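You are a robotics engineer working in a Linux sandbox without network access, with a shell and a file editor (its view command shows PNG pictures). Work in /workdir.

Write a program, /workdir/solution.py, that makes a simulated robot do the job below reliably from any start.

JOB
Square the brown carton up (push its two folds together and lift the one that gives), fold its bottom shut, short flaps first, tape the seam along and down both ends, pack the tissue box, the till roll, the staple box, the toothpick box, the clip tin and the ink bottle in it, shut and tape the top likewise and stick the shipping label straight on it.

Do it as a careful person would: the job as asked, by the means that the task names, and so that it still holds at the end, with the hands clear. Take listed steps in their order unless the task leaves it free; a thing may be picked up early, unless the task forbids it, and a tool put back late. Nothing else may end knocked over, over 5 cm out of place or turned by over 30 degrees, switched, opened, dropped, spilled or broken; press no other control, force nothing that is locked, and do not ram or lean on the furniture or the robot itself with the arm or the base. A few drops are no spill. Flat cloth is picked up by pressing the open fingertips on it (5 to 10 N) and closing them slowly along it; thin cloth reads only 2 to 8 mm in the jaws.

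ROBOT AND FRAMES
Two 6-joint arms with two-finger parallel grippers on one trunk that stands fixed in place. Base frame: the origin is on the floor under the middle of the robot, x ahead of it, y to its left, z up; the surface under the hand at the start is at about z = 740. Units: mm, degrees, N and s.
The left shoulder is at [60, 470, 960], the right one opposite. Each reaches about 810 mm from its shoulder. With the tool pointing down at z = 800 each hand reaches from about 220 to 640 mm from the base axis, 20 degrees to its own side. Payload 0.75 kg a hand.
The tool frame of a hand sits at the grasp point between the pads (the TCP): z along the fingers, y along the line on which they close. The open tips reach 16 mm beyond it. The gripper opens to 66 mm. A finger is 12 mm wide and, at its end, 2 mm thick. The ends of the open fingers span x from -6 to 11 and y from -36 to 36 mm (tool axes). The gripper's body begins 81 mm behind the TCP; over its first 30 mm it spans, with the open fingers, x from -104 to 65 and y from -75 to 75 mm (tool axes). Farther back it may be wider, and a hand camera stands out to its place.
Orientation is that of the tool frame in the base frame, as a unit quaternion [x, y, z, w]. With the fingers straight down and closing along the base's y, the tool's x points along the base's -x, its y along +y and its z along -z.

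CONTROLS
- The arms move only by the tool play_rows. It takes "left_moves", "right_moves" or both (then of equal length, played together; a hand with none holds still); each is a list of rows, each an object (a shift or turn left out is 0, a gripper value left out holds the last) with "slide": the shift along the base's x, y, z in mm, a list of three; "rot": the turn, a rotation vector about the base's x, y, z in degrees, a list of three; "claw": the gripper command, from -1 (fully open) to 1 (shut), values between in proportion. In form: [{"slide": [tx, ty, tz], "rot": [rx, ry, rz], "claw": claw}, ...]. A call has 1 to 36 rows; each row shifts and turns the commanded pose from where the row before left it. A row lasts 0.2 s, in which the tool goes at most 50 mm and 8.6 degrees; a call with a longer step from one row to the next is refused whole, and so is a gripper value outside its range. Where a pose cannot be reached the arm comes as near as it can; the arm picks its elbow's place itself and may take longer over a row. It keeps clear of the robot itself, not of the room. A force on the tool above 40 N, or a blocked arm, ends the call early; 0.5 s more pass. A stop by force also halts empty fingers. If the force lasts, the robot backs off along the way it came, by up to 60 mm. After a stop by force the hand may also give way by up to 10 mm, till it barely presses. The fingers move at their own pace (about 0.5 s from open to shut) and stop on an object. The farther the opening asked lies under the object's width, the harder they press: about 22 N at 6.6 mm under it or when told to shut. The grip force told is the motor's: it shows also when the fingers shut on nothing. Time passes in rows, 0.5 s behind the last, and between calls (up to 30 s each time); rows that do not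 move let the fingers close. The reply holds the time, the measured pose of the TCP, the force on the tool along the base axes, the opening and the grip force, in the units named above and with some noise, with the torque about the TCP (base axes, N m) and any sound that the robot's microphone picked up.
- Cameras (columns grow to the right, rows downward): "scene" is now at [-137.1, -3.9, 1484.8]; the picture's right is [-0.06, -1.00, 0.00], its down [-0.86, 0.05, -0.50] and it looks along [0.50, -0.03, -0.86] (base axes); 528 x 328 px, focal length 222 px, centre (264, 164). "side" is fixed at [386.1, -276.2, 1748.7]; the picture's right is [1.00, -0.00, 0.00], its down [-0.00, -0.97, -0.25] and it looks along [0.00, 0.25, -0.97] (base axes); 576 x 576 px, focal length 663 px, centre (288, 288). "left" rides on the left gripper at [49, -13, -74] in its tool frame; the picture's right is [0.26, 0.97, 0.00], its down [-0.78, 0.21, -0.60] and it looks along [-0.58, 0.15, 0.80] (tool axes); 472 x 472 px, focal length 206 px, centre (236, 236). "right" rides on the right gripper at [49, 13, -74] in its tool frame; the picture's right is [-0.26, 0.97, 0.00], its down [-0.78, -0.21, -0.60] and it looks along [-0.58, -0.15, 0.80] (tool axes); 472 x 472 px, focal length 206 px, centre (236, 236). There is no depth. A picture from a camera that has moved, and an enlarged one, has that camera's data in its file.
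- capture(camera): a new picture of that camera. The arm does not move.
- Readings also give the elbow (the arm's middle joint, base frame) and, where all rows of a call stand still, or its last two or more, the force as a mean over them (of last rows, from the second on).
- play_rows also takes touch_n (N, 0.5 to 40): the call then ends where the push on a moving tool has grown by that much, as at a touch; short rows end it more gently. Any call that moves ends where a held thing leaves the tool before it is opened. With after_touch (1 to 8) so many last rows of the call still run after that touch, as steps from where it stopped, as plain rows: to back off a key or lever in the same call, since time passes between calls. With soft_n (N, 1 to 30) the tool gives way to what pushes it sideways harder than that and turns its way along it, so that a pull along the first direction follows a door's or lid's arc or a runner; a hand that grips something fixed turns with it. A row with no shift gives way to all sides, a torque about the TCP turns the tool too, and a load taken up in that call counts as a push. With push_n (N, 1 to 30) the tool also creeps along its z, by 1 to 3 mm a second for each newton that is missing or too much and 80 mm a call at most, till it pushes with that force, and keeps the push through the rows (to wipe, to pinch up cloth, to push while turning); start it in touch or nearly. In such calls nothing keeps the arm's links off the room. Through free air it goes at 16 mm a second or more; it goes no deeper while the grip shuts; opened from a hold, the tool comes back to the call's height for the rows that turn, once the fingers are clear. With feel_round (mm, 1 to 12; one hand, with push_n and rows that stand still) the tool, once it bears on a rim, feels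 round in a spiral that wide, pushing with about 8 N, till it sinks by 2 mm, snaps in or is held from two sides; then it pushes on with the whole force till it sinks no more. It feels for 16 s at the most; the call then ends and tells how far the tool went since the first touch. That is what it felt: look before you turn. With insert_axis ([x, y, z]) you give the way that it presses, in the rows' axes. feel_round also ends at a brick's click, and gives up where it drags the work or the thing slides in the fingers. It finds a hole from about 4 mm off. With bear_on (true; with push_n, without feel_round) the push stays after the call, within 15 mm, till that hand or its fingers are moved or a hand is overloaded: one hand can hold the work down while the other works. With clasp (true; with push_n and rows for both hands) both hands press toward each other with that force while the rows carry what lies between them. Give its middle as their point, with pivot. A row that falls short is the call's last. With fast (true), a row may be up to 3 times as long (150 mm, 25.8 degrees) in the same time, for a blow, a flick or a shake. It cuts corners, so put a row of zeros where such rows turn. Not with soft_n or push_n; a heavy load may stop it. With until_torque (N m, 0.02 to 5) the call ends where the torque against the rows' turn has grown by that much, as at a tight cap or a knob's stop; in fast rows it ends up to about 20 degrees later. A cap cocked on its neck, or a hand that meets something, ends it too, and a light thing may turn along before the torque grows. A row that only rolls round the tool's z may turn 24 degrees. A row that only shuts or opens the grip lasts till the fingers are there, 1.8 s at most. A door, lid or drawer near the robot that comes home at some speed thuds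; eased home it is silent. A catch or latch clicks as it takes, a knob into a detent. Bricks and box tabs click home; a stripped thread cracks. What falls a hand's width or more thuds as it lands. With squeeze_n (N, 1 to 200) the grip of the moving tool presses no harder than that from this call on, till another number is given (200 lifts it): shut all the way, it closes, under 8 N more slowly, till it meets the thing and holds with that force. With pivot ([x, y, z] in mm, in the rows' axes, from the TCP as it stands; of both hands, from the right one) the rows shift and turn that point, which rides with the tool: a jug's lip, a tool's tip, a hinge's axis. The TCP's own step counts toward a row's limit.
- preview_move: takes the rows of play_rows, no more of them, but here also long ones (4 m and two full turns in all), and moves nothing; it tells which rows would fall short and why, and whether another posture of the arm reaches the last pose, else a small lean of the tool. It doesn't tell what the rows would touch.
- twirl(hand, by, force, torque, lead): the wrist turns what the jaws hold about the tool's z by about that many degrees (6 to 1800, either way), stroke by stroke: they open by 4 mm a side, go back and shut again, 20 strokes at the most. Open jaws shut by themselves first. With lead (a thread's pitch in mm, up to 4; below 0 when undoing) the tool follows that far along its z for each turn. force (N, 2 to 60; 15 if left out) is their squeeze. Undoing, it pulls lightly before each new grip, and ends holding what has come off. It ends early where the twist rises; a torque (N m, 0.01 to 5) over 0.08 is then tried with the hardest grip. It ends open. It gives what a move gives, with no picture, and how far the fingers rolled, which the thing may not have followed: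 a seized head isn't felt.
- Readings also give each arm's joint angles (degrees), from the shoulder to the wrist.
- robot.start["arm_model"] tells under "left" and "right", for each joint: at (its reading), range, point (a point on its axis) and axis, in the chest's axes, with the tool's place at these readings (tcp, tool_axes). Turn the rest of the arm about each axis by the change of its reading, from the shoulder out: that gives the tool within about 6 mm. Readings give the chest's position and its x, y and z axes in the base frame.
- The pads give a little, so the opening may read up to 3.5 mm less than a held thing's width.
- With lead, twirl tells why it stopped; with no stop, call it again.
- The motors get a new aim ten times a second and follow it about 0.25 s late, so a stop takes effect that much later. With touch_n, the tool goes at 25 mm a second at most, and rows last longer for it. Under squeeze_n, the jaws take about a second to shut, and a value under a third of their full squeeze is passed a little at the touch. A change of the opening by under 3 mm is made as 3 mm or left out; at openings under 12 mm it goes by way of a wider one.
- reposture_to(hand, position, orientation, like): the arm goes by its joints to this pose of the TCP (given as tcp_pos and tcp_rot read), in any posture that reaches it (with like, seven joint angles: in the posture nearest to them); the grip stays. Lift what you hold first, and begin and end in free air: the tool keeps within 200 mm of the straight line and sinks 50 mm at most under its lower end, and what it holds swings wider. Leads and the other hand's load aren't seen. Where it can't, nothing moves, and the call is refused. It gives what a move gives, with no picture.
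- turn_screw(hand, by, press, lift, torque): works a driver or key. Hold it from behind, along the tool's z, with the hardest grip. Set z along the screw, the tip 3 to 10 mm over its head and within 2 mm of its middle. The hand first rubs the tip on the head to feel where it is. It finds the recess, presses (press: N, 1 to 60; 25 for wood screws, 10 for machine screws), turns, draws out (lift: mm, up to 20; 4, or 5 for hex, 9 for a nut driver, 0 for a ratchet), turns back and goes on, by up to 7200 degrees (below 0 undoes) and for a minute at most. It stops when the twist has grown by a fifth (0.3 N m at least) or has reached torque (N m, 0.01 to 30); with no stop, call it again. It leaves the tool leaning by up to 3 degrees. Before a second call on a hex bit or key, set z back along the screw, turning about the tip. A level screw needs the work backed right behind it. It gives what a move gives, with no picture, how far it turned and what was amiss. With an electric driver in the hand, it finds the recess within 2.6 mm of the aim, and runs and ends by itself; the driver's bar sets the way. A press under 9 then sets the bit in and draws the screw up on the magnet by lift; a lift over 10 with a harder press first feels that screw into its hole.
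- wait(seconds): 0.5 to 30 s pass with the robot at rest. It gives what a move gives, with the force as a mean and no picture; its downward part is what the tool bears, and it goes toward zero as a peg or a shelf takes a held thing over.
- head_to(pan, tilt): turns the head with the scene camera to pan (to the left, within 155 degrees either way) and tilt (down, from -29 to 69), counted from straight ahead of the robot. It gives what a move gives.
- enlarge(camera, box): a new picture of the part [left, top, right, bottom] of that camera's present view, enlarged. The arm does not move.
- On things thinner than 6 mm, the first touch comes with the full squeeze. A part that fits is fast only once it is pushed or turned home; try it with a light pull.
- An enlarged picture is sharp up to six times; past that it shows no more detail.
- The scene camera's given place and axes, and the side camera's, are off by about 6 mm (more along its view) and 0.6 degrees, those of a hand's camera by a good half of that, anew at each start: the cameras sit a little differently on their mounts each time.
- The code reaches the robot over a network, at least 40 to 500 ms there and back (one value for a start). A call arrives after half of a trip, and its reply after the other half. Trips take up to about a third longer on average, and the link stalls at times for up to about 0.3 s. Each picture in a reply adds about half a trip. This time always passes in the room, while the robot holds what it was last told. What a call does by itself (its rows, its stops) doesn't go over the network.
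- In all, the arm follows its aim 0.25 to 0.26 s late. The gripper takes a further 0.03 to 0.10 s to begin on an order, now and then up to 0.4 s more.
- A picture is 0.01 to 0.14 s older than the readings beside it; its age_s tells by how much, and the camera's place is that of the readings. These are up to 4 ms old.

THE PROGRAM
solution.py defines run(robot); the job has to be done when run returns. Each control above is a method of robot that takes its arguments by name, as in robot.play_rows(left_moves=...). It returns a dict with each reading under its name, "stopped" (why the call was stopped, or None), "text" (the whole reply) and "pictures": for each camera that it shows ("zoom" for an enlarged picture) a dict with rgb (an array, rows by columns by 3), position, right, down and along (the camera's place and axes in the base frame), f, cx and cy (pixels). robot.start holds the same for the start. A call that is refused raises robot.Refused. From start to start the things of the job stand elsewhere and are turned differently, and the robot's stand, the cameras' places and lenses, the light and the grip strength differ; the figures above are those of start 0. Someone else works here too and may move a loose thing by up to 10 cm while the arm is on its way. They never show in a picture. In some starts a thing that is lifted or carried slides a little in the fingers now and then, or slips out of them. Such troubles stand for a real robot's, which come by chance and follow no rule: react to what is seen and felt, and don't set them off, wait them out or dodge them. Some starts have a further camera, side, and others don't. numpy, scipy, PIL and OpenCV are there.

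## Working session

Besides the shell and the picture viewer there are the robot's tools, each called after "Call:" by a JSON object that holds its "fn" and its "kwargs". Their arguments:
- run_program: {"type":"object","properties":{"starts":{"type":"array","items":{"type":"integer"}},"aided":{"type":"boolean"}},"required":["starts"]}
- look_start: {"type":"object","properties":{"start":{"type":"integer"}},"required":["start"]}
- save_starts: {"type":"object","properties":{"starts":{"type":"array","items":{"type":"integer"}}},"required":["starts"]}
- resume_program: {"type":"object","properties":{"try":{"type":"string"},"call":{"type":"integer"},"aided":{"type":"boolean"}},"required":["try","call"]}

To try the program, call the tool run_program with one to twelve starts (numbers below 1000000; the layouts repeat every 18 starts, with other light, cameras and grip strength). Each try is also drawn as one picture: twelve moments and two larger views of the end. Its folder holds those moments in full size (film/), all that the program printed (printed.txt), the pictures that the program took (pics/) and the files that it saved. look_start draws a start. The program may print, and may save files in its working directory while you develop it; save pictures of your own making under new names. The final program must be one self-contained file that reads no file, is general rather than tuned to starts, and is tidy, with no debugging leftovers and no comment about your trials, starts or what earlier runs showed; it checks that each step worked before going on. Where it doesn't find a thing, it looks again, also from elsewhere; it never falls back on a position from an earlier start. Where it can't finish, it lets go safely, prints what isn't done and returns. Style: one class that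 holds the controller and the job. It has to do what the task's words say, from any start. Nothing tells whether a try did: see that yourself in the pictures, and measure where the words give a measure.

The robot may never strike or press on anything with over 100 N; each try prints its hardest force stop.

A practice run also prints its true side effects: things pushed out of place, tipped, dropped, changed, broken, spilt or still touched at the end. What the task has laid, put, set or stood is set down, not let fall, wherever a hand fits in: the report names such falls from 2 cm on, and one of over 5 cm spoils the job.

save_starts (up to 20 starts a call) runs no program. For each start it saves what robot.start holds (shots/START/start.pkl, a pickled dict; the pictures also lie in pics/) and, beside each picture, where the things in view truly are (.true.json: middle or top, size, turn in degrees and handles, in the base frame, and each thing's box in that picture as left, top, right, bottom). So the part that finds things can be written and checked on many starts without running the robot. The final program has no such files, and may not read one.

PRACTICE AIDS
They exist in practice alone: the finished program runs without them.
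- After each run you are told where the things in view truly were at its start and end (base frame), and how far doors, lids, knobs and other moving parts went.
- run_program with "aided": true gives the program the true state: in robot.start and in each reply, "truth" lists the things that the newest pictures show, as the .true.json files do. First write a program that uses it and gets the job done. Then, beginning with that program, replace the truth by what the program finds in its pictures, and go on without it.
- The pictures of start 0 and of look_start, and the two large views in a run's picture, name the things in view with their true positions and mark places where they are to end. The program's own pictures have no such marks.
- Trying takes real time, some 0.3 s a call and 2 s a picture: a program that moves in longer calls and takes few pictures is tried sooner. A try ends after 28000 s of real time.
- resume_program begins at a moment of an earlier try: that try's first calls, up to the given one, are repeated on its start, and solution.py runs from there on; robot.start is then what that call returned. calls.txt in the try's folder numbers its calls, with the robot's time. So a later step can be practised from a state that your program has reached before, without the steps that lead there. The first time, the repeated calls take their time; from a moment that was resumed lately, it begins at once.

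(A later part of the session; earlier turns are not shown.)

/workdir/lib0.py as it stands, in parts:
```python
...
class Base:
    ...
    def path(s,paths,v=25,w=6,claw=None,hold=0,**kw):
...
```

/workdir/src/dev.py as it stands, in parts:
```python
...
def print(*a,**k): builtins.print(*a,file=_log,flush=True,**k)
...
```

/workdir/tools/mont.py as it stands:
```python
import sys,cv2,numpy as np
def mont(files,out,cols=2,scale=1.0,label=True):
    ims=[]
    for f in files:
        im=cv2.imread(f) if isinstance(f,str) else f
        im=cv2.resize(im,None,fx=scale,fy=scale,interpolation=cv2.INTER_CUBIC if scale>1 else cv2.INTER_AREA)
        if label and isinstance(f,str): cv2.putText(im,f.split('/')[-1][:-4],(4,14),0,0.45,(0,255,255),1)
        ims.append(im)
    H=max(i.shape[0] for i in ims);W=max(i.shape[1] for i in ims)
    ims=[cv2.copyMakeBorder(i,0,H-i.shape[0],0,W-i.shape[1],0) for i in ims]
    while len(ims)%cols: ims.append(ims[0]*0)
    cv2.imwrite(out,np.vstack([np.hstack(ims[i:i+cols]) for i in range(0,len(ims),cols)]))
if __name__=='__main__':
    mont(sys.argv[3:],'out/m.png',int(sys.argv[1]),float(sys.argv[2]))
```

View /workdir/out/tops.png

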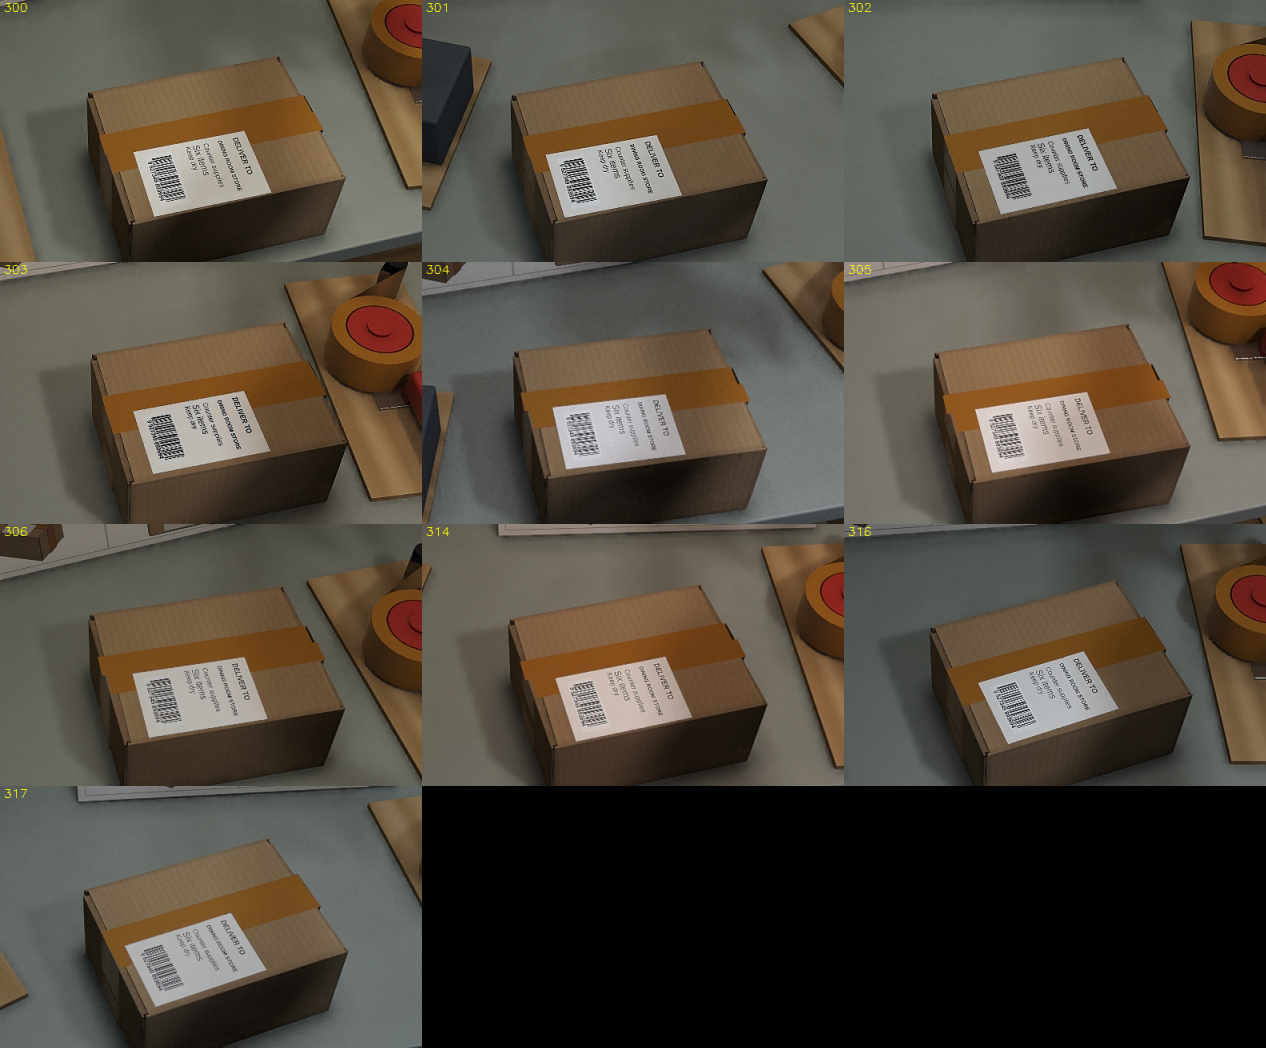

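View /workdir/out/ends.png

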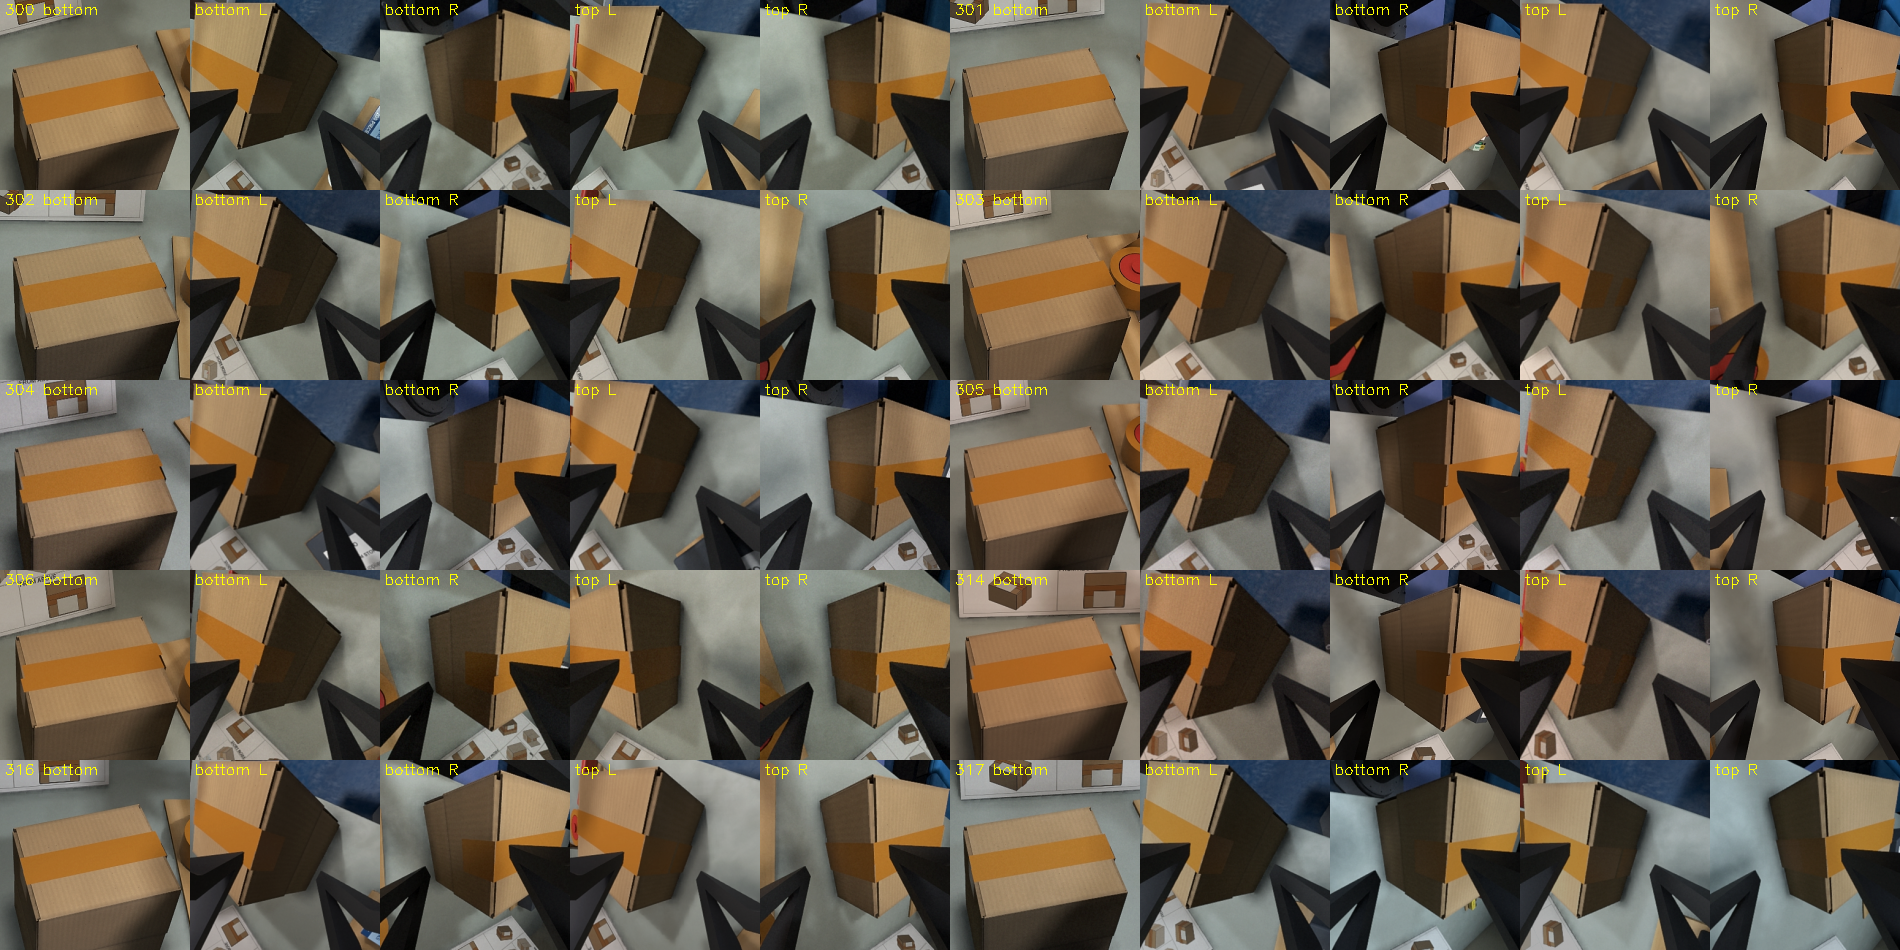

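```bash
cd /workdir && for s in 306 304; do grep -n -i "stop" runs/143_start$s/calls.txt | head; done; ls runs/143_start306 runs/143_start306/film; for s in 300 306 301; do python3 - <<E
import glob,os
P=sorted(glob.glob('runs/143_start$s/pics/*.png'),key=lambda f:int(os.path.basename(f).split('_')[0]))
print(' '.join(os.path.basename(f)[:-4].replace('_zoom','z').replace('_right','r').replace('_left','l') for f in P[-125:]))
E
done
```

```text
runs/143_start306:
calls.txt
film
film.png
pics
printed.txt
solution.py

runs/143_start306/film:
00_0s.png
01_39s.png
02_97s.png
03_142s.png
04_223s.png
05_315s.png
06_495s.png
07_686s.png
08_848s.png
09_991s.png
10_1225s.png
11_1387s.png
440z 441z 442z 443z 444z 445z 450r 468z 469z 470z 471z 472z 473z 477r 494z 495z 496z 497z 498z 501l 518z 519z 520z 521z 522z 526z 535z 540r 543z 544z 545z 546z 547z 548z 551z 560z 564r 583z 584z 585z 586z 590r 607z 608z 609z 614r 631z 632z 635l 654z 655z 659r 678z 680z 689z 693z 698z 708z 712z 714z 716z 725z 727z 729z 736z 738z 743z 745z 747z 749z 751z 752z 755z 758z 763z 765z 767z 769z 771z 773z 775z 777z 779z 782z 784z 786z 788z 790z 792z 794z 796z 798z 800z 802z 804z 806z 808z 810z 812z 814z 816z 818z 820z 822z 824z 826z 828z 830z 832z 834z 836z 839z 843z 850z 851z 852z 854l 857r 859z 860z 867z 873z 882r 904z 905z
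452l 461z 462z 463z 464z 465z 466z 469l 485z 486z 487z 488z 489z 490z 494r 510z 511z 512z 513z 514z 517l 520z 521z 523z 524z 525z 529l 543z 544z 545z 546z 547z 552r 570z 571z 572z 573z 577r 599z 600z 601z 604l 618z 619z 620z 624r 642z 643z 646l 662z 663z 668r 686z 689z 699z 703z 708z 720z 724z 726z 728z 741z 743z 745z 752z 754z 761z 763z 765z 767z 768z 772z 775z 780z 782z 784z 786z 788z 790z 792z 794z 796z 798z 800z 802z 804z 806z 808z 810z 812z 814z 816z 818z 820z 822z 825z 827z 829z 831z 833z 835z 837z 839z 841z 843z 845z 847z 849z 851z 853z 855z 857z 861z 869z 870z 871z 873l 876r 878z 879z 884z 891z 899r 922z 923z
651z 652z 657l 663z 664z 665z 666z 667z 668z 671l 694z 695z 696z 697z 698z 702r 721z 722z 723z 724z 727l 742z 743z 744z 745z 749r 766z 767z 768z 771l 781z 782z 783z 786l 805z 806z 807z 811r 829z 830z 833l 848z 849z 853r 873z 876z 885z 889z 894z 905z 909z 911z 913z 925z 928z 930z 939z 942z 948z 950z 952z 954z 955z 957z 961z 966z 968z 970z 972z 974z 976z 978z 980z 982z 984z 986z 988z 990z 992z 994z 996z 998z 1000z 1002z 1004z 1006z 1009z 1011z 1013z 1015z 1017z 1019z 1021z 1023z 1025z 1027z 1029z 1031z 1033z 1035z 1037z 1039z 1041z 1043z 1045z 1047z 1049z 1053z 1060z 1061z 1063z 1065l 1068r 1070z 1071z 1077z 1084z 1092r 1099z 1100z 1103z 1109z 1115r 1138z 1139z
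```

```bash
cd /workdir && cat src/8_pack.py
```

```text
    # ---- turning the carton over and packing it ----

    def lay_down(self):
        """Clasps the carton's ends and rolls it onto its back wall; the left fingertips are the pivot."""
        box, frames, paths = self.box, [], {}
        for roll, lift in ((0, 0), (0, 18), *((roll, 22) for roll in range(15, 91, 15)), (90, 0)):
            middle = box.middle + np.maximum(0, (420, self.gun[1] + 322, 0) - box.middle) * roll / 90
            frames.append((vec(*middle[:2], TABLE + 131 * cos(roll) + 84 * sin(roll) + lift), box.R @ Rx(-roll)))
        for h, opening, rolls in (("left", 0, (0, -20)), ("right", 48, (-6, 4))):
            out, ways = side(h) * X, []
            for roll, lean in product(rolls, (78, 84)):
                R = Rx(roll) @ leaning(-out, lean, -side(h) * Y)
                poses = [tip_at(middle + B @ (out * (LONG + BOARD + 1) + (0, -45, 10)), (B if opening else box.R) @ R)
                         for middle, B in frames]
                poses = [backed(poses[0], 20), *poses, backed(poses[-1], 20)]
                ways.append((-lean, poses, poses))
            del self.things["carton"]
            paths[h] = self.choose(h, "clasp the carton", ways, opening=opening)
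            self.expect(*box.upper)
            self.go(h, paths[h][0], opening)
        self.settle(*HANDS, within=2)
        self.make_sure("carton", self.find_box)
        self.follow({h: paths[h][1:2] for h in HANDS}, step=6)
        self.push = {h: -side(h) * box.R[:, 0] * 8 for h in HANDS}
        self.stay(*HANDS)
        self.follow({h: paths[h][2:-1] for h in HANDS}, step=10, swing=4, hold=1)
        self.ease()
        self.follow({h: paths[h][-1:] for h in HANDS}, step=8)
        self.box = Box(frames[-1][0], box.R @ Rx(90), lower=(90,) * 4)
        self.expect(0, 0, 0, 0)
        self.park(*HANDS)
        self.find_box(box)

    def turn_over(self):
        for _ in range(4):
            with suppress(Moved):
                self.lay_down()
            if lies(self.box):
                return self.stand_at(PACKING_PLACE)
        raise Trouble("the carton does not turn over")

    def grasps(self, name, place, slew=0):
        """A thing's place with each yaw at which the jaws can take it, or slew it round a little, and the cost."""
        if is_round(self.forms[name]):
            return [(0, place + (0, 0, spin, 0)) for spin in range(0, 360, 20)]
        spins = [0] if slew and name == "ink bottle" else (0, 180)
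        return [(abs(off) * 2, place + (0, 0, spin + off, 0)) for spin in spins for off in {-slew, 0, slew}]

    def plan_carry(self, h, name, ends, tilts, rise):
        """The places at which a hand takes and leaves one of the goods, and its tilt; the ends are (cost, place)."""
        shape, good, ways = self.things.pop(name), self.forms[name], []
        grasps = self.grasps(name, self.goods[name], slew=0.7 * (66 - good.width) * (len(tilts) > 1))
        where = dict(want=14, least=3, touching=("table", "goods board"))
        for tilt in tilts:
            takes = [(cost, [take, moved(take, 85 * Z)], place)
                     for cost, place in grasps for take in [taking(good, *place, tilt)]]
            a, start = self.rate(h, takes, opening=min(66, good.width + 26), **where)
            headlong = 40 * (good.tumble[1] > 0 and not rights(good, tilt))
            puts = [(cost + headlong * cos(place[2] - heading(put[0] - shoulder(h))), [moved(put, rise), put], place)
                    for cost, place in ends if a < np.inf for put in [putting(good, *place, tilt)]]
            b, end = self.rate(h, puts, opening=good.width + 9, **where)
            ways.append((a + b + abs(tilt) / 5 - 200 * rights(good, tilt), start, end, tilt))
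        self.things[name] = shape
        cost, *way = min(ways, key=first)
        if cost == np.inf:
            raise NoWay(f"the {h} hand finds no way to carry the {name}")
        return way

    def take(self, h, name, place, tilt):
        """Lifts one of the goods; tells the pose in which it was gripped."""
        good = self.forms[name]
        take, jaws = taking(good, *place, tilt), min(66, good.width + 26)
        self.go(h, moved(take, 60 * Z), jaws)
        self.move(h, *moved(take, (good.depth + 25) * Z), step=15)
        self.doubt[name] += 1
        place = place + self.look_closer(h, name, self.goods[name])
        self.doubt[name] += 1
        take = taking(good, *place, tilt)
        self.move(h, *moved(take, (good.depth + 9) * Z), step=15)
        self.settle(h)
        free = not self.move(h, *take, step=9) and norm(self.pose(h)[0] - take[0]) < 8
        if free:
            self.settle(h, within=2.5, tries=1)
        if not free or abs(self.grip(h, 0, 10) + 1 - good.width) > 5:
            self.grip(h, jaws)
            self.shift(h, 60 * Z, step=15)
            raise Moved(f"the fingers miss the {name}")
        del self.things[name]
        self.held[h] = carried(good_balls(good, *place), -take[0] @ take[1], take[1].T)
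        self.move(h, *moved(take, 85 * Z), step=15)
        return take

    def put(self, h, name, pose, rise):
        self.move(h, *moved(pose, 22 * Z), step=15)
        self.settle(h)
        self.move(h, *pose, step=6)
        self.unload(h)
        width = self.forms[name].width
        arrived = self.opening(h) > width - 8
        self.grip(h, width + 9)
        self.shift(h, rise, step=15)
        if not arrived:
            raise Moved(f"the {name} has slipped out of the hand")
        self.doubt[name] = 0

    def carry(self, h, name, ends, tilts=(-48, -36, -25, -12, 0, 15, 30, 40, 48), rise=70 * Z):
        """Takes one of the goods to the best of some places."""
        start, end, tilt = self.plan_carry(h, name, ends, tilts, rise)
        put, take = putting(self.forms[name], *end, tilt), self.take(h, name, start, tilt)
        try:
            self.go(h, moved(put, rise))
        except Trouble:
            self.go(h, moved(take, 85 * Z))
            self.put(h, name, take, 70 * Z)
            self.note_good(name, start)
            raise
        self.settle(h, within=3)
        self.put(h, name, put, rise)
        if rights(self.forms[name], tilt):
            self.forms[name] = GOODS[name]
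        self.note_good(name, end)

    def pass_on(self, h, name):
        """Sets one of the goods down beside the carton, as the right hand can take it."""
        good, spots = GOODS[name], []
        for along, across in product(range(-170, -261, -15), range(-150, 61, 30)):
            x, y, _ = self.on_top(along, across)
            if x > self.edge + 60 and self.floor_room([(0, 0)], (x, y, 0), name) > good.size[0] / 2 + 15:
                for yaw in range(0, 360, 20):
                    qs = [self.inverse("right", *taking(good, x, y, yaw, TABLE + up, STOWING_TILT)) for up in (0, 85)]
                    if min(map(slack, qs)) > 4:
                        room = self.room("right", qs, 66, ("table", name)).min()
                        spots.append((max(0, 25 - room) ** 2 / 5 + max(0, 20 - slack(qs[0])), vec(x, y, yaw, TABLE)))
        if is_round(good):
            spots = {tuple(spot[:2]): (cost, spot) for cost, spot in sorted(spots, key=first, reverse=True)}.values()
        spins = range(0, 360, 20 if is_round(good) else 180)
        self.carry(h, name, [(cost, spot + (0, 0, spin, 0)) for cost, spot in spots if cost < 80 for spin in spins])

    def set_aside(self, name, wanted, gap):
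        """The left hand takes one of the goods away from another, to the free part of the table."""
        spots = [(x, y) for x, y in product(self.edge + np.arange(110, 330, 30), range(330, 481, 30))
                 if self.floor_room([(0, 0)], (x, y, 0), name) > 55 and self.between(wanted, (x, y)) > gap + 50]
        self.carry("left", name, [(-min(260, self.between(wanted, spot)) / 5, vec(*spot, yaw, TABLE))
                                  for spot in spots for yaw in (-30, 0, 30, 150, 180, 210)])

    def between(self, name, place):
        return norm(self.goods[name][:2] - place[:2])

    def draw_near(self, name):
        """Presses the left fingertips on a far box and draws it toward the arm."""
        (x, y, yaw, foot), (a, b, c), ways = self.goods[name], self.forms[name].size, []
        out = vec(x, y, 0) - shoulder("left")
        C, rim = Rz(heading(out)), border(a / 2, b / 2)
        for aside, tilt in product(range(-45, 46, 15), (36, 44, 52)) if norm(out[:2]) > 590 and c <= b else ():
            spot, by = vec(x, y, foot + c) + C[:, 0] * (b / 2 - 14), -50 * C @ Rz(aside)[:, 0]
            if min(self.floor_room(rim, (x, y, yaw) + by * k, name, "goods board") for k in (0.5, 1, 1.3)) > 2:
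                poses = [tip_at(spot + d, C @ leaning(X, tilt, Y), HEEL) for d in (45 * Z, 0, by, by + 45 * Z)]
                uneven = np.std([self.floor(*(x, y) + by[:2] + Rz(yaw)[:2, :2] @ p) for p in rim])
                ways.append((tilt / 5 + abs(aside) / 10 + 3 * uneven, poses, poses))
        poses = self.choose("left", f"draw the {name}", ways, least=3, opening=6,
                            touching=(name, "goods board", "table"))
        self.go("left", poses[0], 6)
        self.settle("left")
        off = self.look_closer("left", name, self.goods[name])[[0, 1, 3]]
        self.move("left", *moved(poses[1], off), step=8)
        self.push["left"] = -6 * Z - 2 * C[:, 0]
        self.stay("left")
        self.move("left", *moved(poses[2], off), step=6, hold=1)
        self.ease()
        self.move("left", *poses[3])

    def berth(self, name):
        (along, across, yaw), on = GOODS[name].berth, GOODS[name].on
        foot = TABLE + 2 * BOARD + (self.forms[on].size[2] if on else 0)
        return vec(*self.on_top(along, across)[:2], heading(self.box.R[:, 0]) + yaw, foot)

    def stow(self, name):
        if self.forms[name].tumble[1]:
            raise NoWay(f"the {name} has fallen over")
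        self.carry("right", name, [(0, self.berth(name))], [STOWING_TILT], Z * (TABLE + 205 - self.berth(name)[3]))
        self.packed.append(name)
        del self.things[name]

    def pack_next(self):
        """Stows the next of the goods, or else does what brings that nearer."""
        name, *later = (name for name in GOODS if name not in self.packed)
        around = sorted((self.between(name, self.goods[other]), other) for other in later)
        steps = [(self.stow, name), (self.pass_on, "left", name), (self.pass_on, "right", name), (self.draw_near, name)]
        for step, *args in steps + [(self.set_aside, other, name, gap) for gap, other in around if gap < 210]:
            with suppress(NoWay):
                return step(*args)
        raise Trouble(f"no hand reaches the {name}")

    def in_carton(self, name):
        """Whether the right hand sees the colour of one of the goods in the open carton."""
        view = self.glance("right", self.on_top(0, 0, 250), self.box.middle)
        self.park("right")
        places = spots(view, likeness(view, *good_colours(GOODS[name])), TABLE + 40)
        return any((np.abs((p - self.box.middle) @ self.box.R) < (LONG, SHORT, FLAP)).all() for p in places)

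    def account_for(self, name):
        """Finds one of the goods that is still to be packed; it may be upset, or have slipped into the carton."""
        with suppress(Trouble):
            return self.find_good(name)
        if self.doubt[name] and self.in_carton(name):
            return self.packed.append(name)
        self.doubt[name] = 2
        self.find_good(name)

    def pack(self):
        for _ in range(30):
            self.park(*HANDS)
            self.find_box()
            for name in GOODS.keys() - self.packed:
                self.account_for(name)
            if len(self.packed) == len(GOODS):
                return
            self.bring(PACKING_PLACE)
            with suppress(Moved):
                self.pack_next()
        raise Trouble("the goods do not stay in the fingers")
```

```bash
cd /workdir && python3 tools/mont.py 3 0.9 runs/143_start300/pics/678_zoom.png runs/143_start306/pics/686_zoom.png runs/143_start301/pics/1077_zoom.png runs/143_start301/pics/1084_zoom.png runs/143_start301/pics/1103_zoom.png runs/143_start301/pics/1109_zoom.png; sed -n '1005,1050p' runs/143_start301/calls.txt | tr '\n' ';'
```

```text
1005 1493.4 s play_rows;1006 1493.4 s capture;1007 1496.1 s play_rows;1008 1496.1 s enlarge;1009 1497.2 s enlarge;1010 1501.8 s play_rows;1011 1502.6 s play_rows;1012 1503.4 s play_rows;1013 1504.2 s play_rows;1014 1505.0 s play_rows;1015 1505.0 s enlarge;1016 1508.1 s play_rows;1017 1508.9 s play_rows;1018 1509.7 s play_rows;1019 1510.4 s play_rows;1020 1511.8 s play_rows;1021 1515.0 s play_rows;1022 1515.0 s enlarge;1023 1517.7 s play_rows;1024 1525.5 s play_rows;1025 1529.1 s play_rows;1026 1529.9 s play_rows;1027 1530.6 s play_rows;1028 1531.5 s play_rows;1029 1534.5 s play_rows;1030 1534.6 s capture;1031 1536.1 s play_rows;1032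 1537.7 s play_rows;1033 1539.1 s play_rows;1034 1546.9 s play_rows;1035 1549.2 s play_rows;1036 1552.2 s play_rows;1037 1552.3 s enlarge;1038 1553.5 s enlarge;1039 1558.2 s play_rows;1040 1559.0 s play_rows;1041 1559.1 s enlarge;1042 1562.0 s play_rows;1043 1562.8 s play_rows;1044 1564.2 s play_rows;1045 1567.4 s play_rows;1046 1567.4 s enlarge;1047 1570.1 s play_rows;1048 1577.9 s play_rows;1049 1581.4 s play_rows;1050 1582.2 s play_rows;
```

View /workdir/out/m.png

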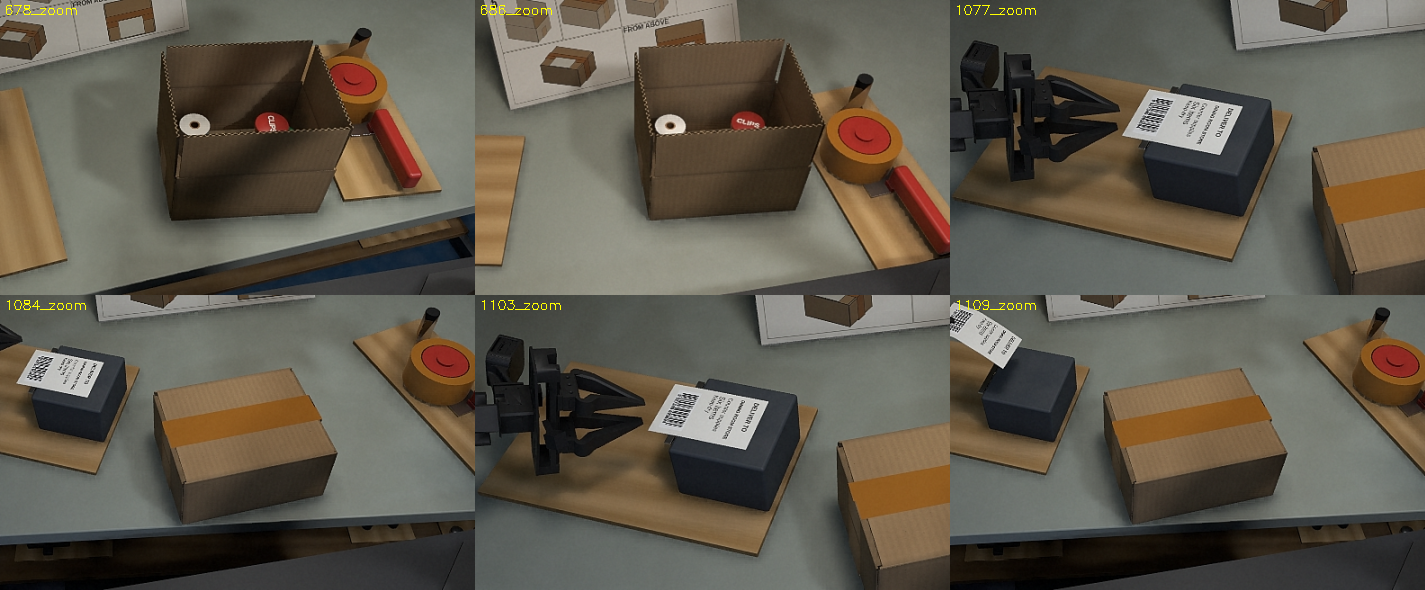

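```bash
cd /workdir && cat > peek.py <<'E'
def run(robot):
    s = robot.start
    for k in s:
        if k.startswith("left"):
            print(k, s[k])
    robot.capture(camera="left")
E
cp peek.py solution.py; grep -n "PARK =" -A1 src/*.py; grep -n "^def inverse" -A42 src/1_math.py; grep -n "LIMIT\|RANGE" src/1_math.py
```

```text
src/1_math.py:115:PARK = vec(-15, -17, 108, 0, 89, 0)
src/1_math.py-116-JOINT_FRICTION = vec(0.22, 0.55, 0.42, 0.3, 0.14, 0.28)
139:def inverse(hand, p, R, near=None, foot=np.eye(3)):
140-    """The posture for a tool pose (the one nearest to near), or None out of reach."""
141-    g = side(hand)
142-    d, R = (p - R[:, 2] * PALM - shoulder(hand)) @ foot, foot.T @ R
143-    span = norm(d)
144-    if not 20 < span < UPPER + FORE - 0.5:
145-        return None
146-    lift = math.degrees(math.acos((UPPER ** 2 + span ** 2 - FORE ** 2) / (2 * UPPER * span)))
147-    bend = 180 - math.degrees(math.acos((UPPER ** 2 + FORE ** 2 - span ** 2) / (2 * UPPER * FORE)))
148-    q1 = math.degrees(math.atan2(math.hypot(d[0], d[1]), d[2])) - lift - UPPER_BEND
149-    q2 = bend + UPPER_BEND
150-    M = (Rz(heading(d)) @ Ry(q1 + q2 - 90)).T @ R @ Ry(-90)
151-    q = vec(g * heading(d), q1, q2, g * heading((-M[2, 0], M[1, 0])),
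152-            math.degrees(math.acos(max(-1, min(1, M[0, 0])))), g * heading((M[0, 2], M[0, 1])))
153-    if near is None:
154-        return q
155-    both = [q, q * (1, 1, 1, 1, -1, 1) + (0, 0, 0, 180, 0, 180)]
156-    return min((near + wrap(c - near) for c in both), key=lambda c: np.abs(c - near).sum())
157-
158-
159-def margin(q):
160-    """Degrees that are left to the nearest joint limit."""
161-    return -99.0 if q is None else float(min((q - JOINT_RANGE[:, 0]).min(), (JOINT_RANGE[:, 1] - q).min()))
162-
163-
164-def sag(hand, q):
165-    """How far the soft joints give under the arm's own weight."""
166-    elbow, wrist, tcp, _ = chain(hand, q)
167-    out = Rz(side(hand) * q[0])[:, 0]
168-    e, w, t = ((p - shoulder(hand)) @ out for p in (elbow, wrist, tcp))
169-    return vec(0, (e + 1.2 * w + 0.8 * t) * 0.95e-3, (1.2 * (w - e) + 0.8 * (t - e)) * 0.92e-3, 0, 0, 0)
170-
171-
172-def wind_up(hand, q, force, point):
173-    """How far the joints' commands must lead for a point of the tool to exert a force."""
174-    g = side(hand)
175-    elbow, wrist, tcp, R = chain(hand, q)
176-    across = Rz(g * q[0])[:, 1]
177-    fore = unit(wrist - elbow)
178-    pivots = np.array([shoulder(hand), shoulder(hand), elbow, wrist, wrist, wrist])
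179-    spins = np.array([g * Z, across, across, g * fore, turn(g * q[3] * fore) @ across, g * R[:, 2]])
180-    return np.cross(spins, tcp + R @ point - pivots) @ force / JOINT_STIFFNESS
181-
114:JOINT_RANGE = np.array([[-175, 175], [-104, 70], [2, 178], [-175, 175], [-105, 126], [-175, 175]], float)
161:    return -99.0 if q is None else float(min((q - JOINT_RANGE[:, 0]).min(), (JOINT_RANGE[:, 1] - q).min()))
```

Call:
{"fn": "resume_program", "kwargs": {"try": "143_start301", "call": 1014}}

```text
start 301: the program ran to its end; ended at 1505 s after 1 calls; force stops 0; side effects: none; picture: runs/144_start301/film.png
truly, at the start (base frame, mm): tissue box middle [664.0, 107.0, 768.0], turned -115.0 degrees; brown carton inside top [466.0, -198.0, 823.0], turned -99.0 degrees; till roll middle [522.0, 172.0, 776.0], turned 155.0 degrees; staple box middle [704.0, 195.0, 761.0], turned -115.0 degrees; toothpick box middle [563.0, 260.0, 763.0], turned -115.0 degrees; clip tin middle [634.0, 228.0, 762.0], turned 155.0 degrees; ink bottle middle [593.0, 139.0, 779.0], turned 155.0 degrees; shipping label middle [545.0, 35.0, 823.0], turned 155.0 degrees; brown carton left bottom flap middle [427.0, -167.0, 748.0], turned to 0.0 degrees (shut 90.0, open 0.0); brown carton front bottom flap middle [420.0, -191.0, 742.0], turned to 0.0 degrees (shut 90.0, open 0.0); brown carton back bottom flap middle [396.0, -349.0, 751.0], turned to 0.0 degrees (shut 90.0, open 0.0); brown carton left wall middle [514.0, -180.0, 748.0], turned to 2.0 degrees (shut 90.0, open 0.0); label feeder middle [534.0, 11.0, 785.0], turned 155.0 degrees; brown carton back wall middle [486.0, -363.0, 751.0], turned to 178.0 degrees (shut 90.0, open 0.0); brown carton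 left top flap middle [600.0, -194.0, 748.0], turned to 0.0 degrees (shut 90.0, open 0.0)
truly, at the end (base frame, mm): brown carton middle [469.0, -204.0, 792.0], turned -86.0 degrees; tissue box middle [412.0, -260.0, 767.0], turned 141.0 degrees; brown carton inside top [387.0, -210.0, 748.0], turned -86.0 degrees; till roll middle [422.0, -147.0, 776.0], turned 84.0 degrees; staple box middle [361.0, -163.0, 760.0], turned -43.0 degrees; toothpick box middle [360.0, -164.0, 788.0], turned -43.0 degrees; clip tin middle [416.0, -263.0, 801.0], turned 33.0 degrees; ink bottle middle [335.0, -221.0, 775.0], turned -83.0 degrees; shipping label middle [545.0, 35.0, 823.0], turned 155.0 degrees; goods board middle [578.0, 108.0, 744.0], turned 155.0 degrees; label feeder middle [534.0, 12.0, 785.0], turned 155.0 degrees; brown carton left wall middle [380.0, -104.0, 792.0], turned to 89.2 degrees (shut 90.0, open 0.0); brown carton left top flap middle [383.0, -145.0, 839.0], turned to 90.0 degrees (shut 90.0, open 0.0); brown carton left bottom flap middle [383.0, -145.0, 745.0], turned to 89.7 degrees (shut 90.0, open 0.0); red tape gun middle [454.0, -597.0, 777.0], turned 13.0 degrees; brown carton right top flap middle [391.0, -277.0, 839.0], turned to 90.0 degrees (shut 90.0, open 0.0)
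truly, parts that move: brown carton left bottom flap turns from 90 (shut) to 0 (open) degrees: 0 at the start, 0 to 100.3 on the way, 89.7 at the end; brown carton front bottom flap turns from 90 (shut) to 0 (open) degrees: 0 at the start, -1.4 to 90.3 on the way, 90 at the end; brown carton back bottom flap turns from 90 (shut) to 0 (open) degrees: 0 at the start, -7.1 to 90.3 on the way, 90 at the end; brown carton left wall turns from 90 (shut) to 0 (open) degrees: 2 at the start, 2 to 135 on the way, 89.2 at the end; brown carton back wall turns from 90 (shut) to 0 (open) degrees: 178 at the start, 45 to 178 on the way, 90.8 at the end; brown carton left top flap turns from 90 (shut) to 0 (open) degrees: 0 at the start, -2.3 to 97.3 on the way, 90 at the end; brown carton back top flap turns from 90 (shut) to 0 (open) degrees: 0 at the start, 0 to 90.3 on the way, 90.3 at the end; brown carton front top flap turns from 90 (shut) to 0 (open) degrees: 0 at the start, -7.2 to 90.3 on the way, 90.2 at the end
left_tcp_pos [565.9, 134.5, 845.2]
left_tcp_rot [-0.1, 0.779, -0.613, 0.083]
left_wrist_force [7.5, -1.7, -6.4]
left_ft_torque [0.15, 0.06, 0.07]
left_opening 25.5
left_gripper_force 0.0
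left_joint angles [18.0, 50.3, 0.0, 85.2, 104.6, 57.6, -46.3]
left_elbow [316.0, 387.0, 1106.1]
left joints allow a turn about the tool's z of [120.0, -220.0]
```

Call:
{"fn": "resume_program", "kwargs": {"try": "143_start301", "call": 1040}}

```text
start 301: the program ran to its end; ended at 1559 s after 1 calls; force stops 0; side effects: none; picture: runs/145_start301/film.png
truly, at the start (base frame, mm): tissue box middle [664.0, 107.0, 768.0], turned -115.0 degrees; brown carton inside top [466.0, -198.0, 823.0], turned -99.0 degrees; till roll middle [522.0, 172.0, 776.0], turned 155.0 degrees; staple box middle [704.0, 195.0, 761.0], turned -115.0 degrees; toothpick box middle [563.0, 260.0, 763.0], turned -115.0 degrees; clip tin middle [634.0, 228.0, 762.0], turned 155.0 degrees; ink bottle middle [593.0, 139.0, 779.0], turned 155.0 degrees; shipping label middle [545.0, 35.0, 823.0], turned 155.0 degrees; brown carton left bottom flap middle [427.0, -167.0, 748.0], turned to 0.0 degrees (shut 90.0, open 0.0); brown carton front bottom flap middle [420.0, -191.0, 742.0], turned to 0.0 degrees (shut 90.0, open 0.0); brown carton back bottom flap middle [396.0, -349.0, 751.0], turned to 0.0 degrees (shut 90.0, open 0.0); brown carton left wall middle [514.0, -180.0, 748.0], turned to 2.0 degrees (shut 90.0, open 0.0); label feeder middle [534.0, 11.0, 785.0], turned 155.0 degrees; brown carton back wall middle [486.0, -363.0, 751.0], turned to 178.0 degrees (shut 90.0, open 0.0); brown carton left top flap middle [600.0, -194.0, 748.0], turned to 0.0 degrees (shut 90.0, open 0.0)
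truly, at the end (base frame, mm): brown carton middle [469.0, -204.0, 792.0], turned -86.0 degrees; shipping label middle [545.0, 34.0, 823.0], turned 155.0 degrees; goods board middle [578.0, 107.0, 744.0], turned 155.0 degrees; label feeder middle [534.0, 11.0, 785.0], turned 155.0 degrees; brown carton left wall middle [380.0, -104.0, 792.0], turned to 89.2 degrees (shut 90.0, open 0.0); brown carton left top flap middle [383.0, -145.0, 839.0], turned to 90.0 degrees (shut 90.0, open 0.0); red tape gun middle [454.0, -597.0, 777.0], turned 13.0 degrees; brown carton front top flap middle [428.0, -207.0, 843.0], turned to 90.2 degrees (shut 90.0, open 0.0); brown carton right top flap middle [391.0, -277.0, 839.0], turned to 90.0 degrees (shut 90.0, open 0.0); tape gun board middle [471.0, -596.0, 744.0], turned -76.0 degrees; brown carton right wall middle [394.0, -317.0, 792.0], turned to 89.2 degrees (shut 90.0, open 0.0); brown carton back top flap middle [346.0, -214.0, 843.0], turned to 90.3 degrees (shut 90.0, open 0.0); brown carton back wall middle [306.0, -217.0, 792.0], turned to 90.8 degrees (shut 90.0, open 0.0)
truly, parts that move: brown carton left bottom flap turns from 90 (shut) to 0 (open) degrees: 0 at the start, 0 to 0 on the way, 0 at the end; brown carton front bottom flap turns from 90 (shut) to 0 (open) degrees: 0 at the start, 0 to 0 on the way, 0 at the end; brown carton back bottom flap turns from 90 (shut) to 0 (open) degrees: 0 at the start, 0 to 0 on the way, 0 at the end; brown carton left wall turns from 90 (shut) to 0 (open) degrees: 2 at the start, 2 to 89.2 on the way, 89.2 at the end; brown carton back wall turns from 90 (shut) to 0 (open) degrees: 178 at the start, 90.8 to 178 on the way, 90.8 at the end; brown carton left top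 flap turns from 90 (shut) to 0 (open) degrees: 0 at the start, 0 to 90 on the way, 90 at the end; brown carton front top flap turns from 90 (shut) to 0 (open) degrees: 90.2 at the start, 90.2 to 90.2 on the way, 90.2 at the end; brown carton right top flap turns from 90 (shut) to 0 (open) degrees: 90 at the start, 90 to 90 on the way, 90 at the end
left_tcp_pos [566.3, 134.0, 846.0]
left_tcp_rot [-0.099, 0.779, -0.613, 0.084]
left_wrist_force [-6.9, 3.2, 3.3]
left_ft_torque [0.01, -0.09, -0.13]
left_opening 26.9
left_gripper_force 0.0
left_joint angles [18.0, 50.2, 0.0, 85.1, 104.6, 57.4, -46.2]
left_elbow [316.0, 387.0, 1106.1]
left joints allow a turn about the tool's z of [130.0, -220.0]
```

Call:
{"fn": "resume_program", "kwargs": {"try": "143_start301", "call": 1016}}

```text
start 301: the program ran to its end; ended at 1508 s after 1 calls; force stops 0; side effects: tc label is still touched; picture: runs/146_start301/film.png
truly, at the start (base frame, mm): tissue box middle [664.0, 107.0, 768.0], turned -115.0 degrees; brown carton inside top [466.0, -198.0, 823.0], turned -99.0 degrees; till roll middle [522.0, 172.0, 776.0], turned 155.0 degrees; staple box middle [704.0, 195.0, 761.0], turned -115.0 degrees; toothpick box middle [563.0, 260.0, 763.0], turned -115.0 degrees; clip tin middle [634.0, 228.0, 762.0], turned 155.0 degrees; ink bottle middle [593.0, 139.0, 779.0], turned 155.0 degrees; shipping label middle [545.0, 35.0, 823.0], turned 155.0 degrees; brown carton left bottom flap middle [427.0, -167.0, 748.0], turned to 0.0 degrees (shut 90.0, open 0.0); brown carton front bottom flap middle [420.0, -191.0, 742.0], turned to 0.0 degrees (shut 90.0, open 0.0); brown carton back bottom flap middle [396.0, -349.0, 751.0], turned to 0.0 degrees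 (shut 90.0, open 0.0); brown carton left wall middle [514.0, -180.0, 748.0], turned to 2.0 degrees (shut 90.0, open 0.0); label feeder middle [534.0, 11.0, 785.0], turned 155.0 degrees; brown carton back wall middle [486.0, -363.0, 751.0], turned to 178.0 degrees (shut 90.0, open 0.0); brown carton left top flap middle [600.0, -194.0, 748.0], turned to 0.0 degrees (shut 90.0, open 0.0)
truly, at the end (base frame, mm): brown carton middle [469.0, -204.0, 792.0], turned -86.0 degrees; shipping label middle [545.0, 35.0, 823.0], turned 155.0 degrees; goods board middle [578.0, 108.0, 744.0], turned 155.0 degrees; label feeder middle [534.0, 12.0, 785.0], turned 155.0 degrees; brown carton left wall middle [380.0, -104.0, 792.0], turned to 89.2 degrees (shut 90.0, open 0.0); brown carton left top flap middle [383.0, -145.0, 839.0], turned to 90.0 degrees (shut 90.0, open 0.0); red tape gun middle [454.0, -597.0, 777.0], turned 13.0 degrees; brown carton front top flap middle [428.0, -207.0, 843.0], turned to 90.2 degrees (shut 90.0, open 0.0); brown carton right top flap middle [391.0, -277.0, 839.0], turned to 90.0 degrees (shut 90.0, open 0.0); tape gun board middle [471.0, -596.0, 744.0], turned -76.0 degrees; brown carton right wall middle [394.0, -317.0, 792.0], turned to 89.2 degrees (shut 90.0, open 0.0); brown carton back top flap middle [346.0, -214.0, 843.0], turned to 90.3 degrees (shut 90.0, open 0.0); brown carton back wall middle [306.0, -217.0, 792.0], turned to 90.8 degrees (shut 90.0, open 0.0); carton leaflet middle [841.0, -248.0, 873.0], turned -90.0 degrees
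truly, parts that move: brown carton left bottom flap turns from 90 (shut) to 0 (open) degrees: 0 at the start, 0 to 0 on the way, 0 at the end; brown carton front bottom flap turns from 90 (shut) to 0 (open) degrees: 0 at the start, 0 to 0 on the way, 0 at the end; brown carton back bottom flap turns from 90 (shut) to 0 (open) degrees: 0 at the start, 0 to 0 on the way, 0 at the end; brown carton left wall turns from 90 (shut) to 0 (open) degrees: 2 at the start, 2 to 89.2 on the way, 89.2 at the end; brown carton back wall turns from 90 (shut) to 0 (open) degrees: 178 at the start, 90.8 to 178 on the way, 90.8 at the end; brown carton left top flap turns from 90 (shut) to 0 (open) degrees: 0 at the start, 0 to 90 on the way, 90 at the end; brown carton front top flap turns from 90 (shut) to 0 (open) degrees: 90.2 at the start, 90.2 to 90.2 on the way, 90.2 at the end; brown carton right top flap turns from 90 (shut) to 0 (open) degrees: 90 at the start, 90 to 90 on the way, 90 at the end
left_tcp_pos [581.5, 109.5, 849.7]
left_tcp_rot [-0.102, 0.772, -0.62, 0.094]
left_wrist_force [-10.5, 8.3, 6.8]
left_ft_torque [0.09, 0.0, -0.13]
left_opening 25.2
left_gripper_force 0.0
left_joint angles [20.3, 53.0, 0.0, 79.0, 106.3, 55.0, -44.2]
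left_elbow [318.0, 374.0, 1093.1]
left joints allow a turn about the tool's z of [130.0, -220.0]
```

Call:
{"fn": "resume_program", "kwargs": {"try": "143_start301", "call": 1020}}

```text
start 301: the program ran to its end; ended at 1512 s after 1 calls; force stops 0; side effects: tc label is still touched; picture: runs/147_start301/film.png
truly, at the start (base frame, mm): tissue box middle [664.0, 107.0, 768.0], turned -115.0 degrees; brown carton inside top [466.0, -198.0, 823.0], turned -99.0 degrees; till roll middle [522.0, 172.0, 776.0], turned 155.0 degrees; staple box middle [704.0, 195.0, 761.0], turned -115.0 degrees; toothpick box middle [563.0, 260.0, 763.0], turned -115.0 degrees; clip tin middle [634.0, 228.0, 762.0], turned 155.0 degrees; ink bottle middle [593.0, 139.0, 779.0], turned 155.0 degrees; shipping label middle [545.0, 35.0, 823.0], turned 155.0 degrees; brown carton left bottom flap middle [427.0, -167.0, 748.0], turned to 0.0 degrees (shut 90.0, open 0.0); brown carton front bottom flap middle [420.0, -191.0, 742.0], turned to 0.0 degrees (shut 90.0, open 0.0); brown carton back bottom flap middle [396.0, -349.0, 751.0], turned to 0.0 degrees (shut 90.0, open 0.0); brown carton left wall middle [514.0, -180.0, 748.0], turned to 2.0 degrees (shut 90.0, open 0.0); label feeder middle [534.0, 11.0, 785.0], turned 155.0 degrees; brown carton back wall middle [486.0, -363.0, 751.0], turned to 178.0 degrees (shut 90.0, open 0.0); brown carton left top flap middle [600.0, -194.0, 748.0], turned to 0.0 degrees (shut 90.0, open 0.0)
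truly, at the end (base frame, mm): brown carton middle [469.0, -204.0, 792.0], turned -86.0 degrees; shipping label middle [545.0, 34.0, 829.0], turned 155.0 degrees; goods board middle [578.0, 107.0, 744.0], turned 155.0 degrees; label feeder middle [534.0, 11.0, 785.0], turned 155.0 degrees; brown carton left wall middle [380.0, -104.0, 792.0], turned to 89.2 degrees (shut 90.0, open 0.0); brown carton left top flap middle [383.0, -145.0, 839.0], turned to 90.0 degrees (shut 90.0, open 0.0); red tape gun middle [454.0, -597.0, 777.0], turned 13.0 degrees; brown carton front top flap middle [428.0, -207.0, 843.0], turned to 90.2 degrees (shut 90.0, open 0.0); brown carton right top flap middle [391.0, -277.0, 839.0], turned to 90.0 degrees (shut 90.0, open 0.0); brown carton right wall middle [394.0, -317.0, 792.0], turned to 89.2 degrees (shut 90.0, open 0.0); tape gun board middle [471.0, -596.0, 744.0], turned -76.0 degrees; brown carton back top flap middle [346.0, -214.0, 843.0], turned to 90.3 degrees (shut 90.0, open 0.0); brown carton back wall middle [306.0, -217.0, 792.0], turned to 90.8 degrees (shut 90.0, open 0.0); carton leaflet middle [841.0, -248.0, 873.0], turned -90.0 degrees
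truly, parts that move: brown carton left bottom flap turns from 90 (shut) to 0 (open) degrees: 0 at the start, 0 to 0 on the way, 0 at the end; brown carton front bottom flap turns from 90 (shut) to 0 (open) degrees: 0 at the start, 0 to 0 on the way, 0 at the end; brown carton back bottom flap turns from 90 (shut) to 0 (open) degrees: 0 at the start, 0 to 0 on the way, 0 at the end; brown carton left wall turns from 90 (shut) to 0 (open) degrees: 2 at the start, 2 to 89.2 on the way, 89.2 at the end; brown carton back wall turns from 90 (shut) to 0 (open) degrees: 178 at the start, 90.8 to 178 on the way, 90.8 at the end; brown carton left top flap turns from 90 (shut) to 0 (open) degrees: 0 at the start, 0 to 90 on the way, 90 at the end; brown carton front top flap turns from 90 (shut) to 0 (open) degrees: 90.2 at the start, 90.2 to 90.2 on the way, 90.2 at the end; brown carton right top flap turns from 90 (shut) to 0 (open) degrees: 90 at the start, 90 to 90 on the way, 90 at the end
left_tcp_pos [581.5, 110.4, 836.1]
left_tcp_rot [-0.109, 0.778, -0.613, 0.088]
left_wrist_force [2.2, 10.2, 13.7]
left_mean force [-0.47, 11.5, 15.52]
left_ft_torque [-0.01, 0.1, -0.29]
left_opening 0.0
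left_gripper_force 20.5
left_joint angles [20.3, 54.3, 0.0, 78.5, 105.8, 54.4, -43.7]
left_elbow [320.9, 372.9, 1086.9]
left joints allow a turn about the tool's z of [130.0, -220.0]
```

```bash
cd /workdir && python3 tools/mont.py 4 1 $(for r in 144 145 146 147; do ls runs/${r}_start301/pics/*left.png | tail -1; done)
```

```text
(no output)
```

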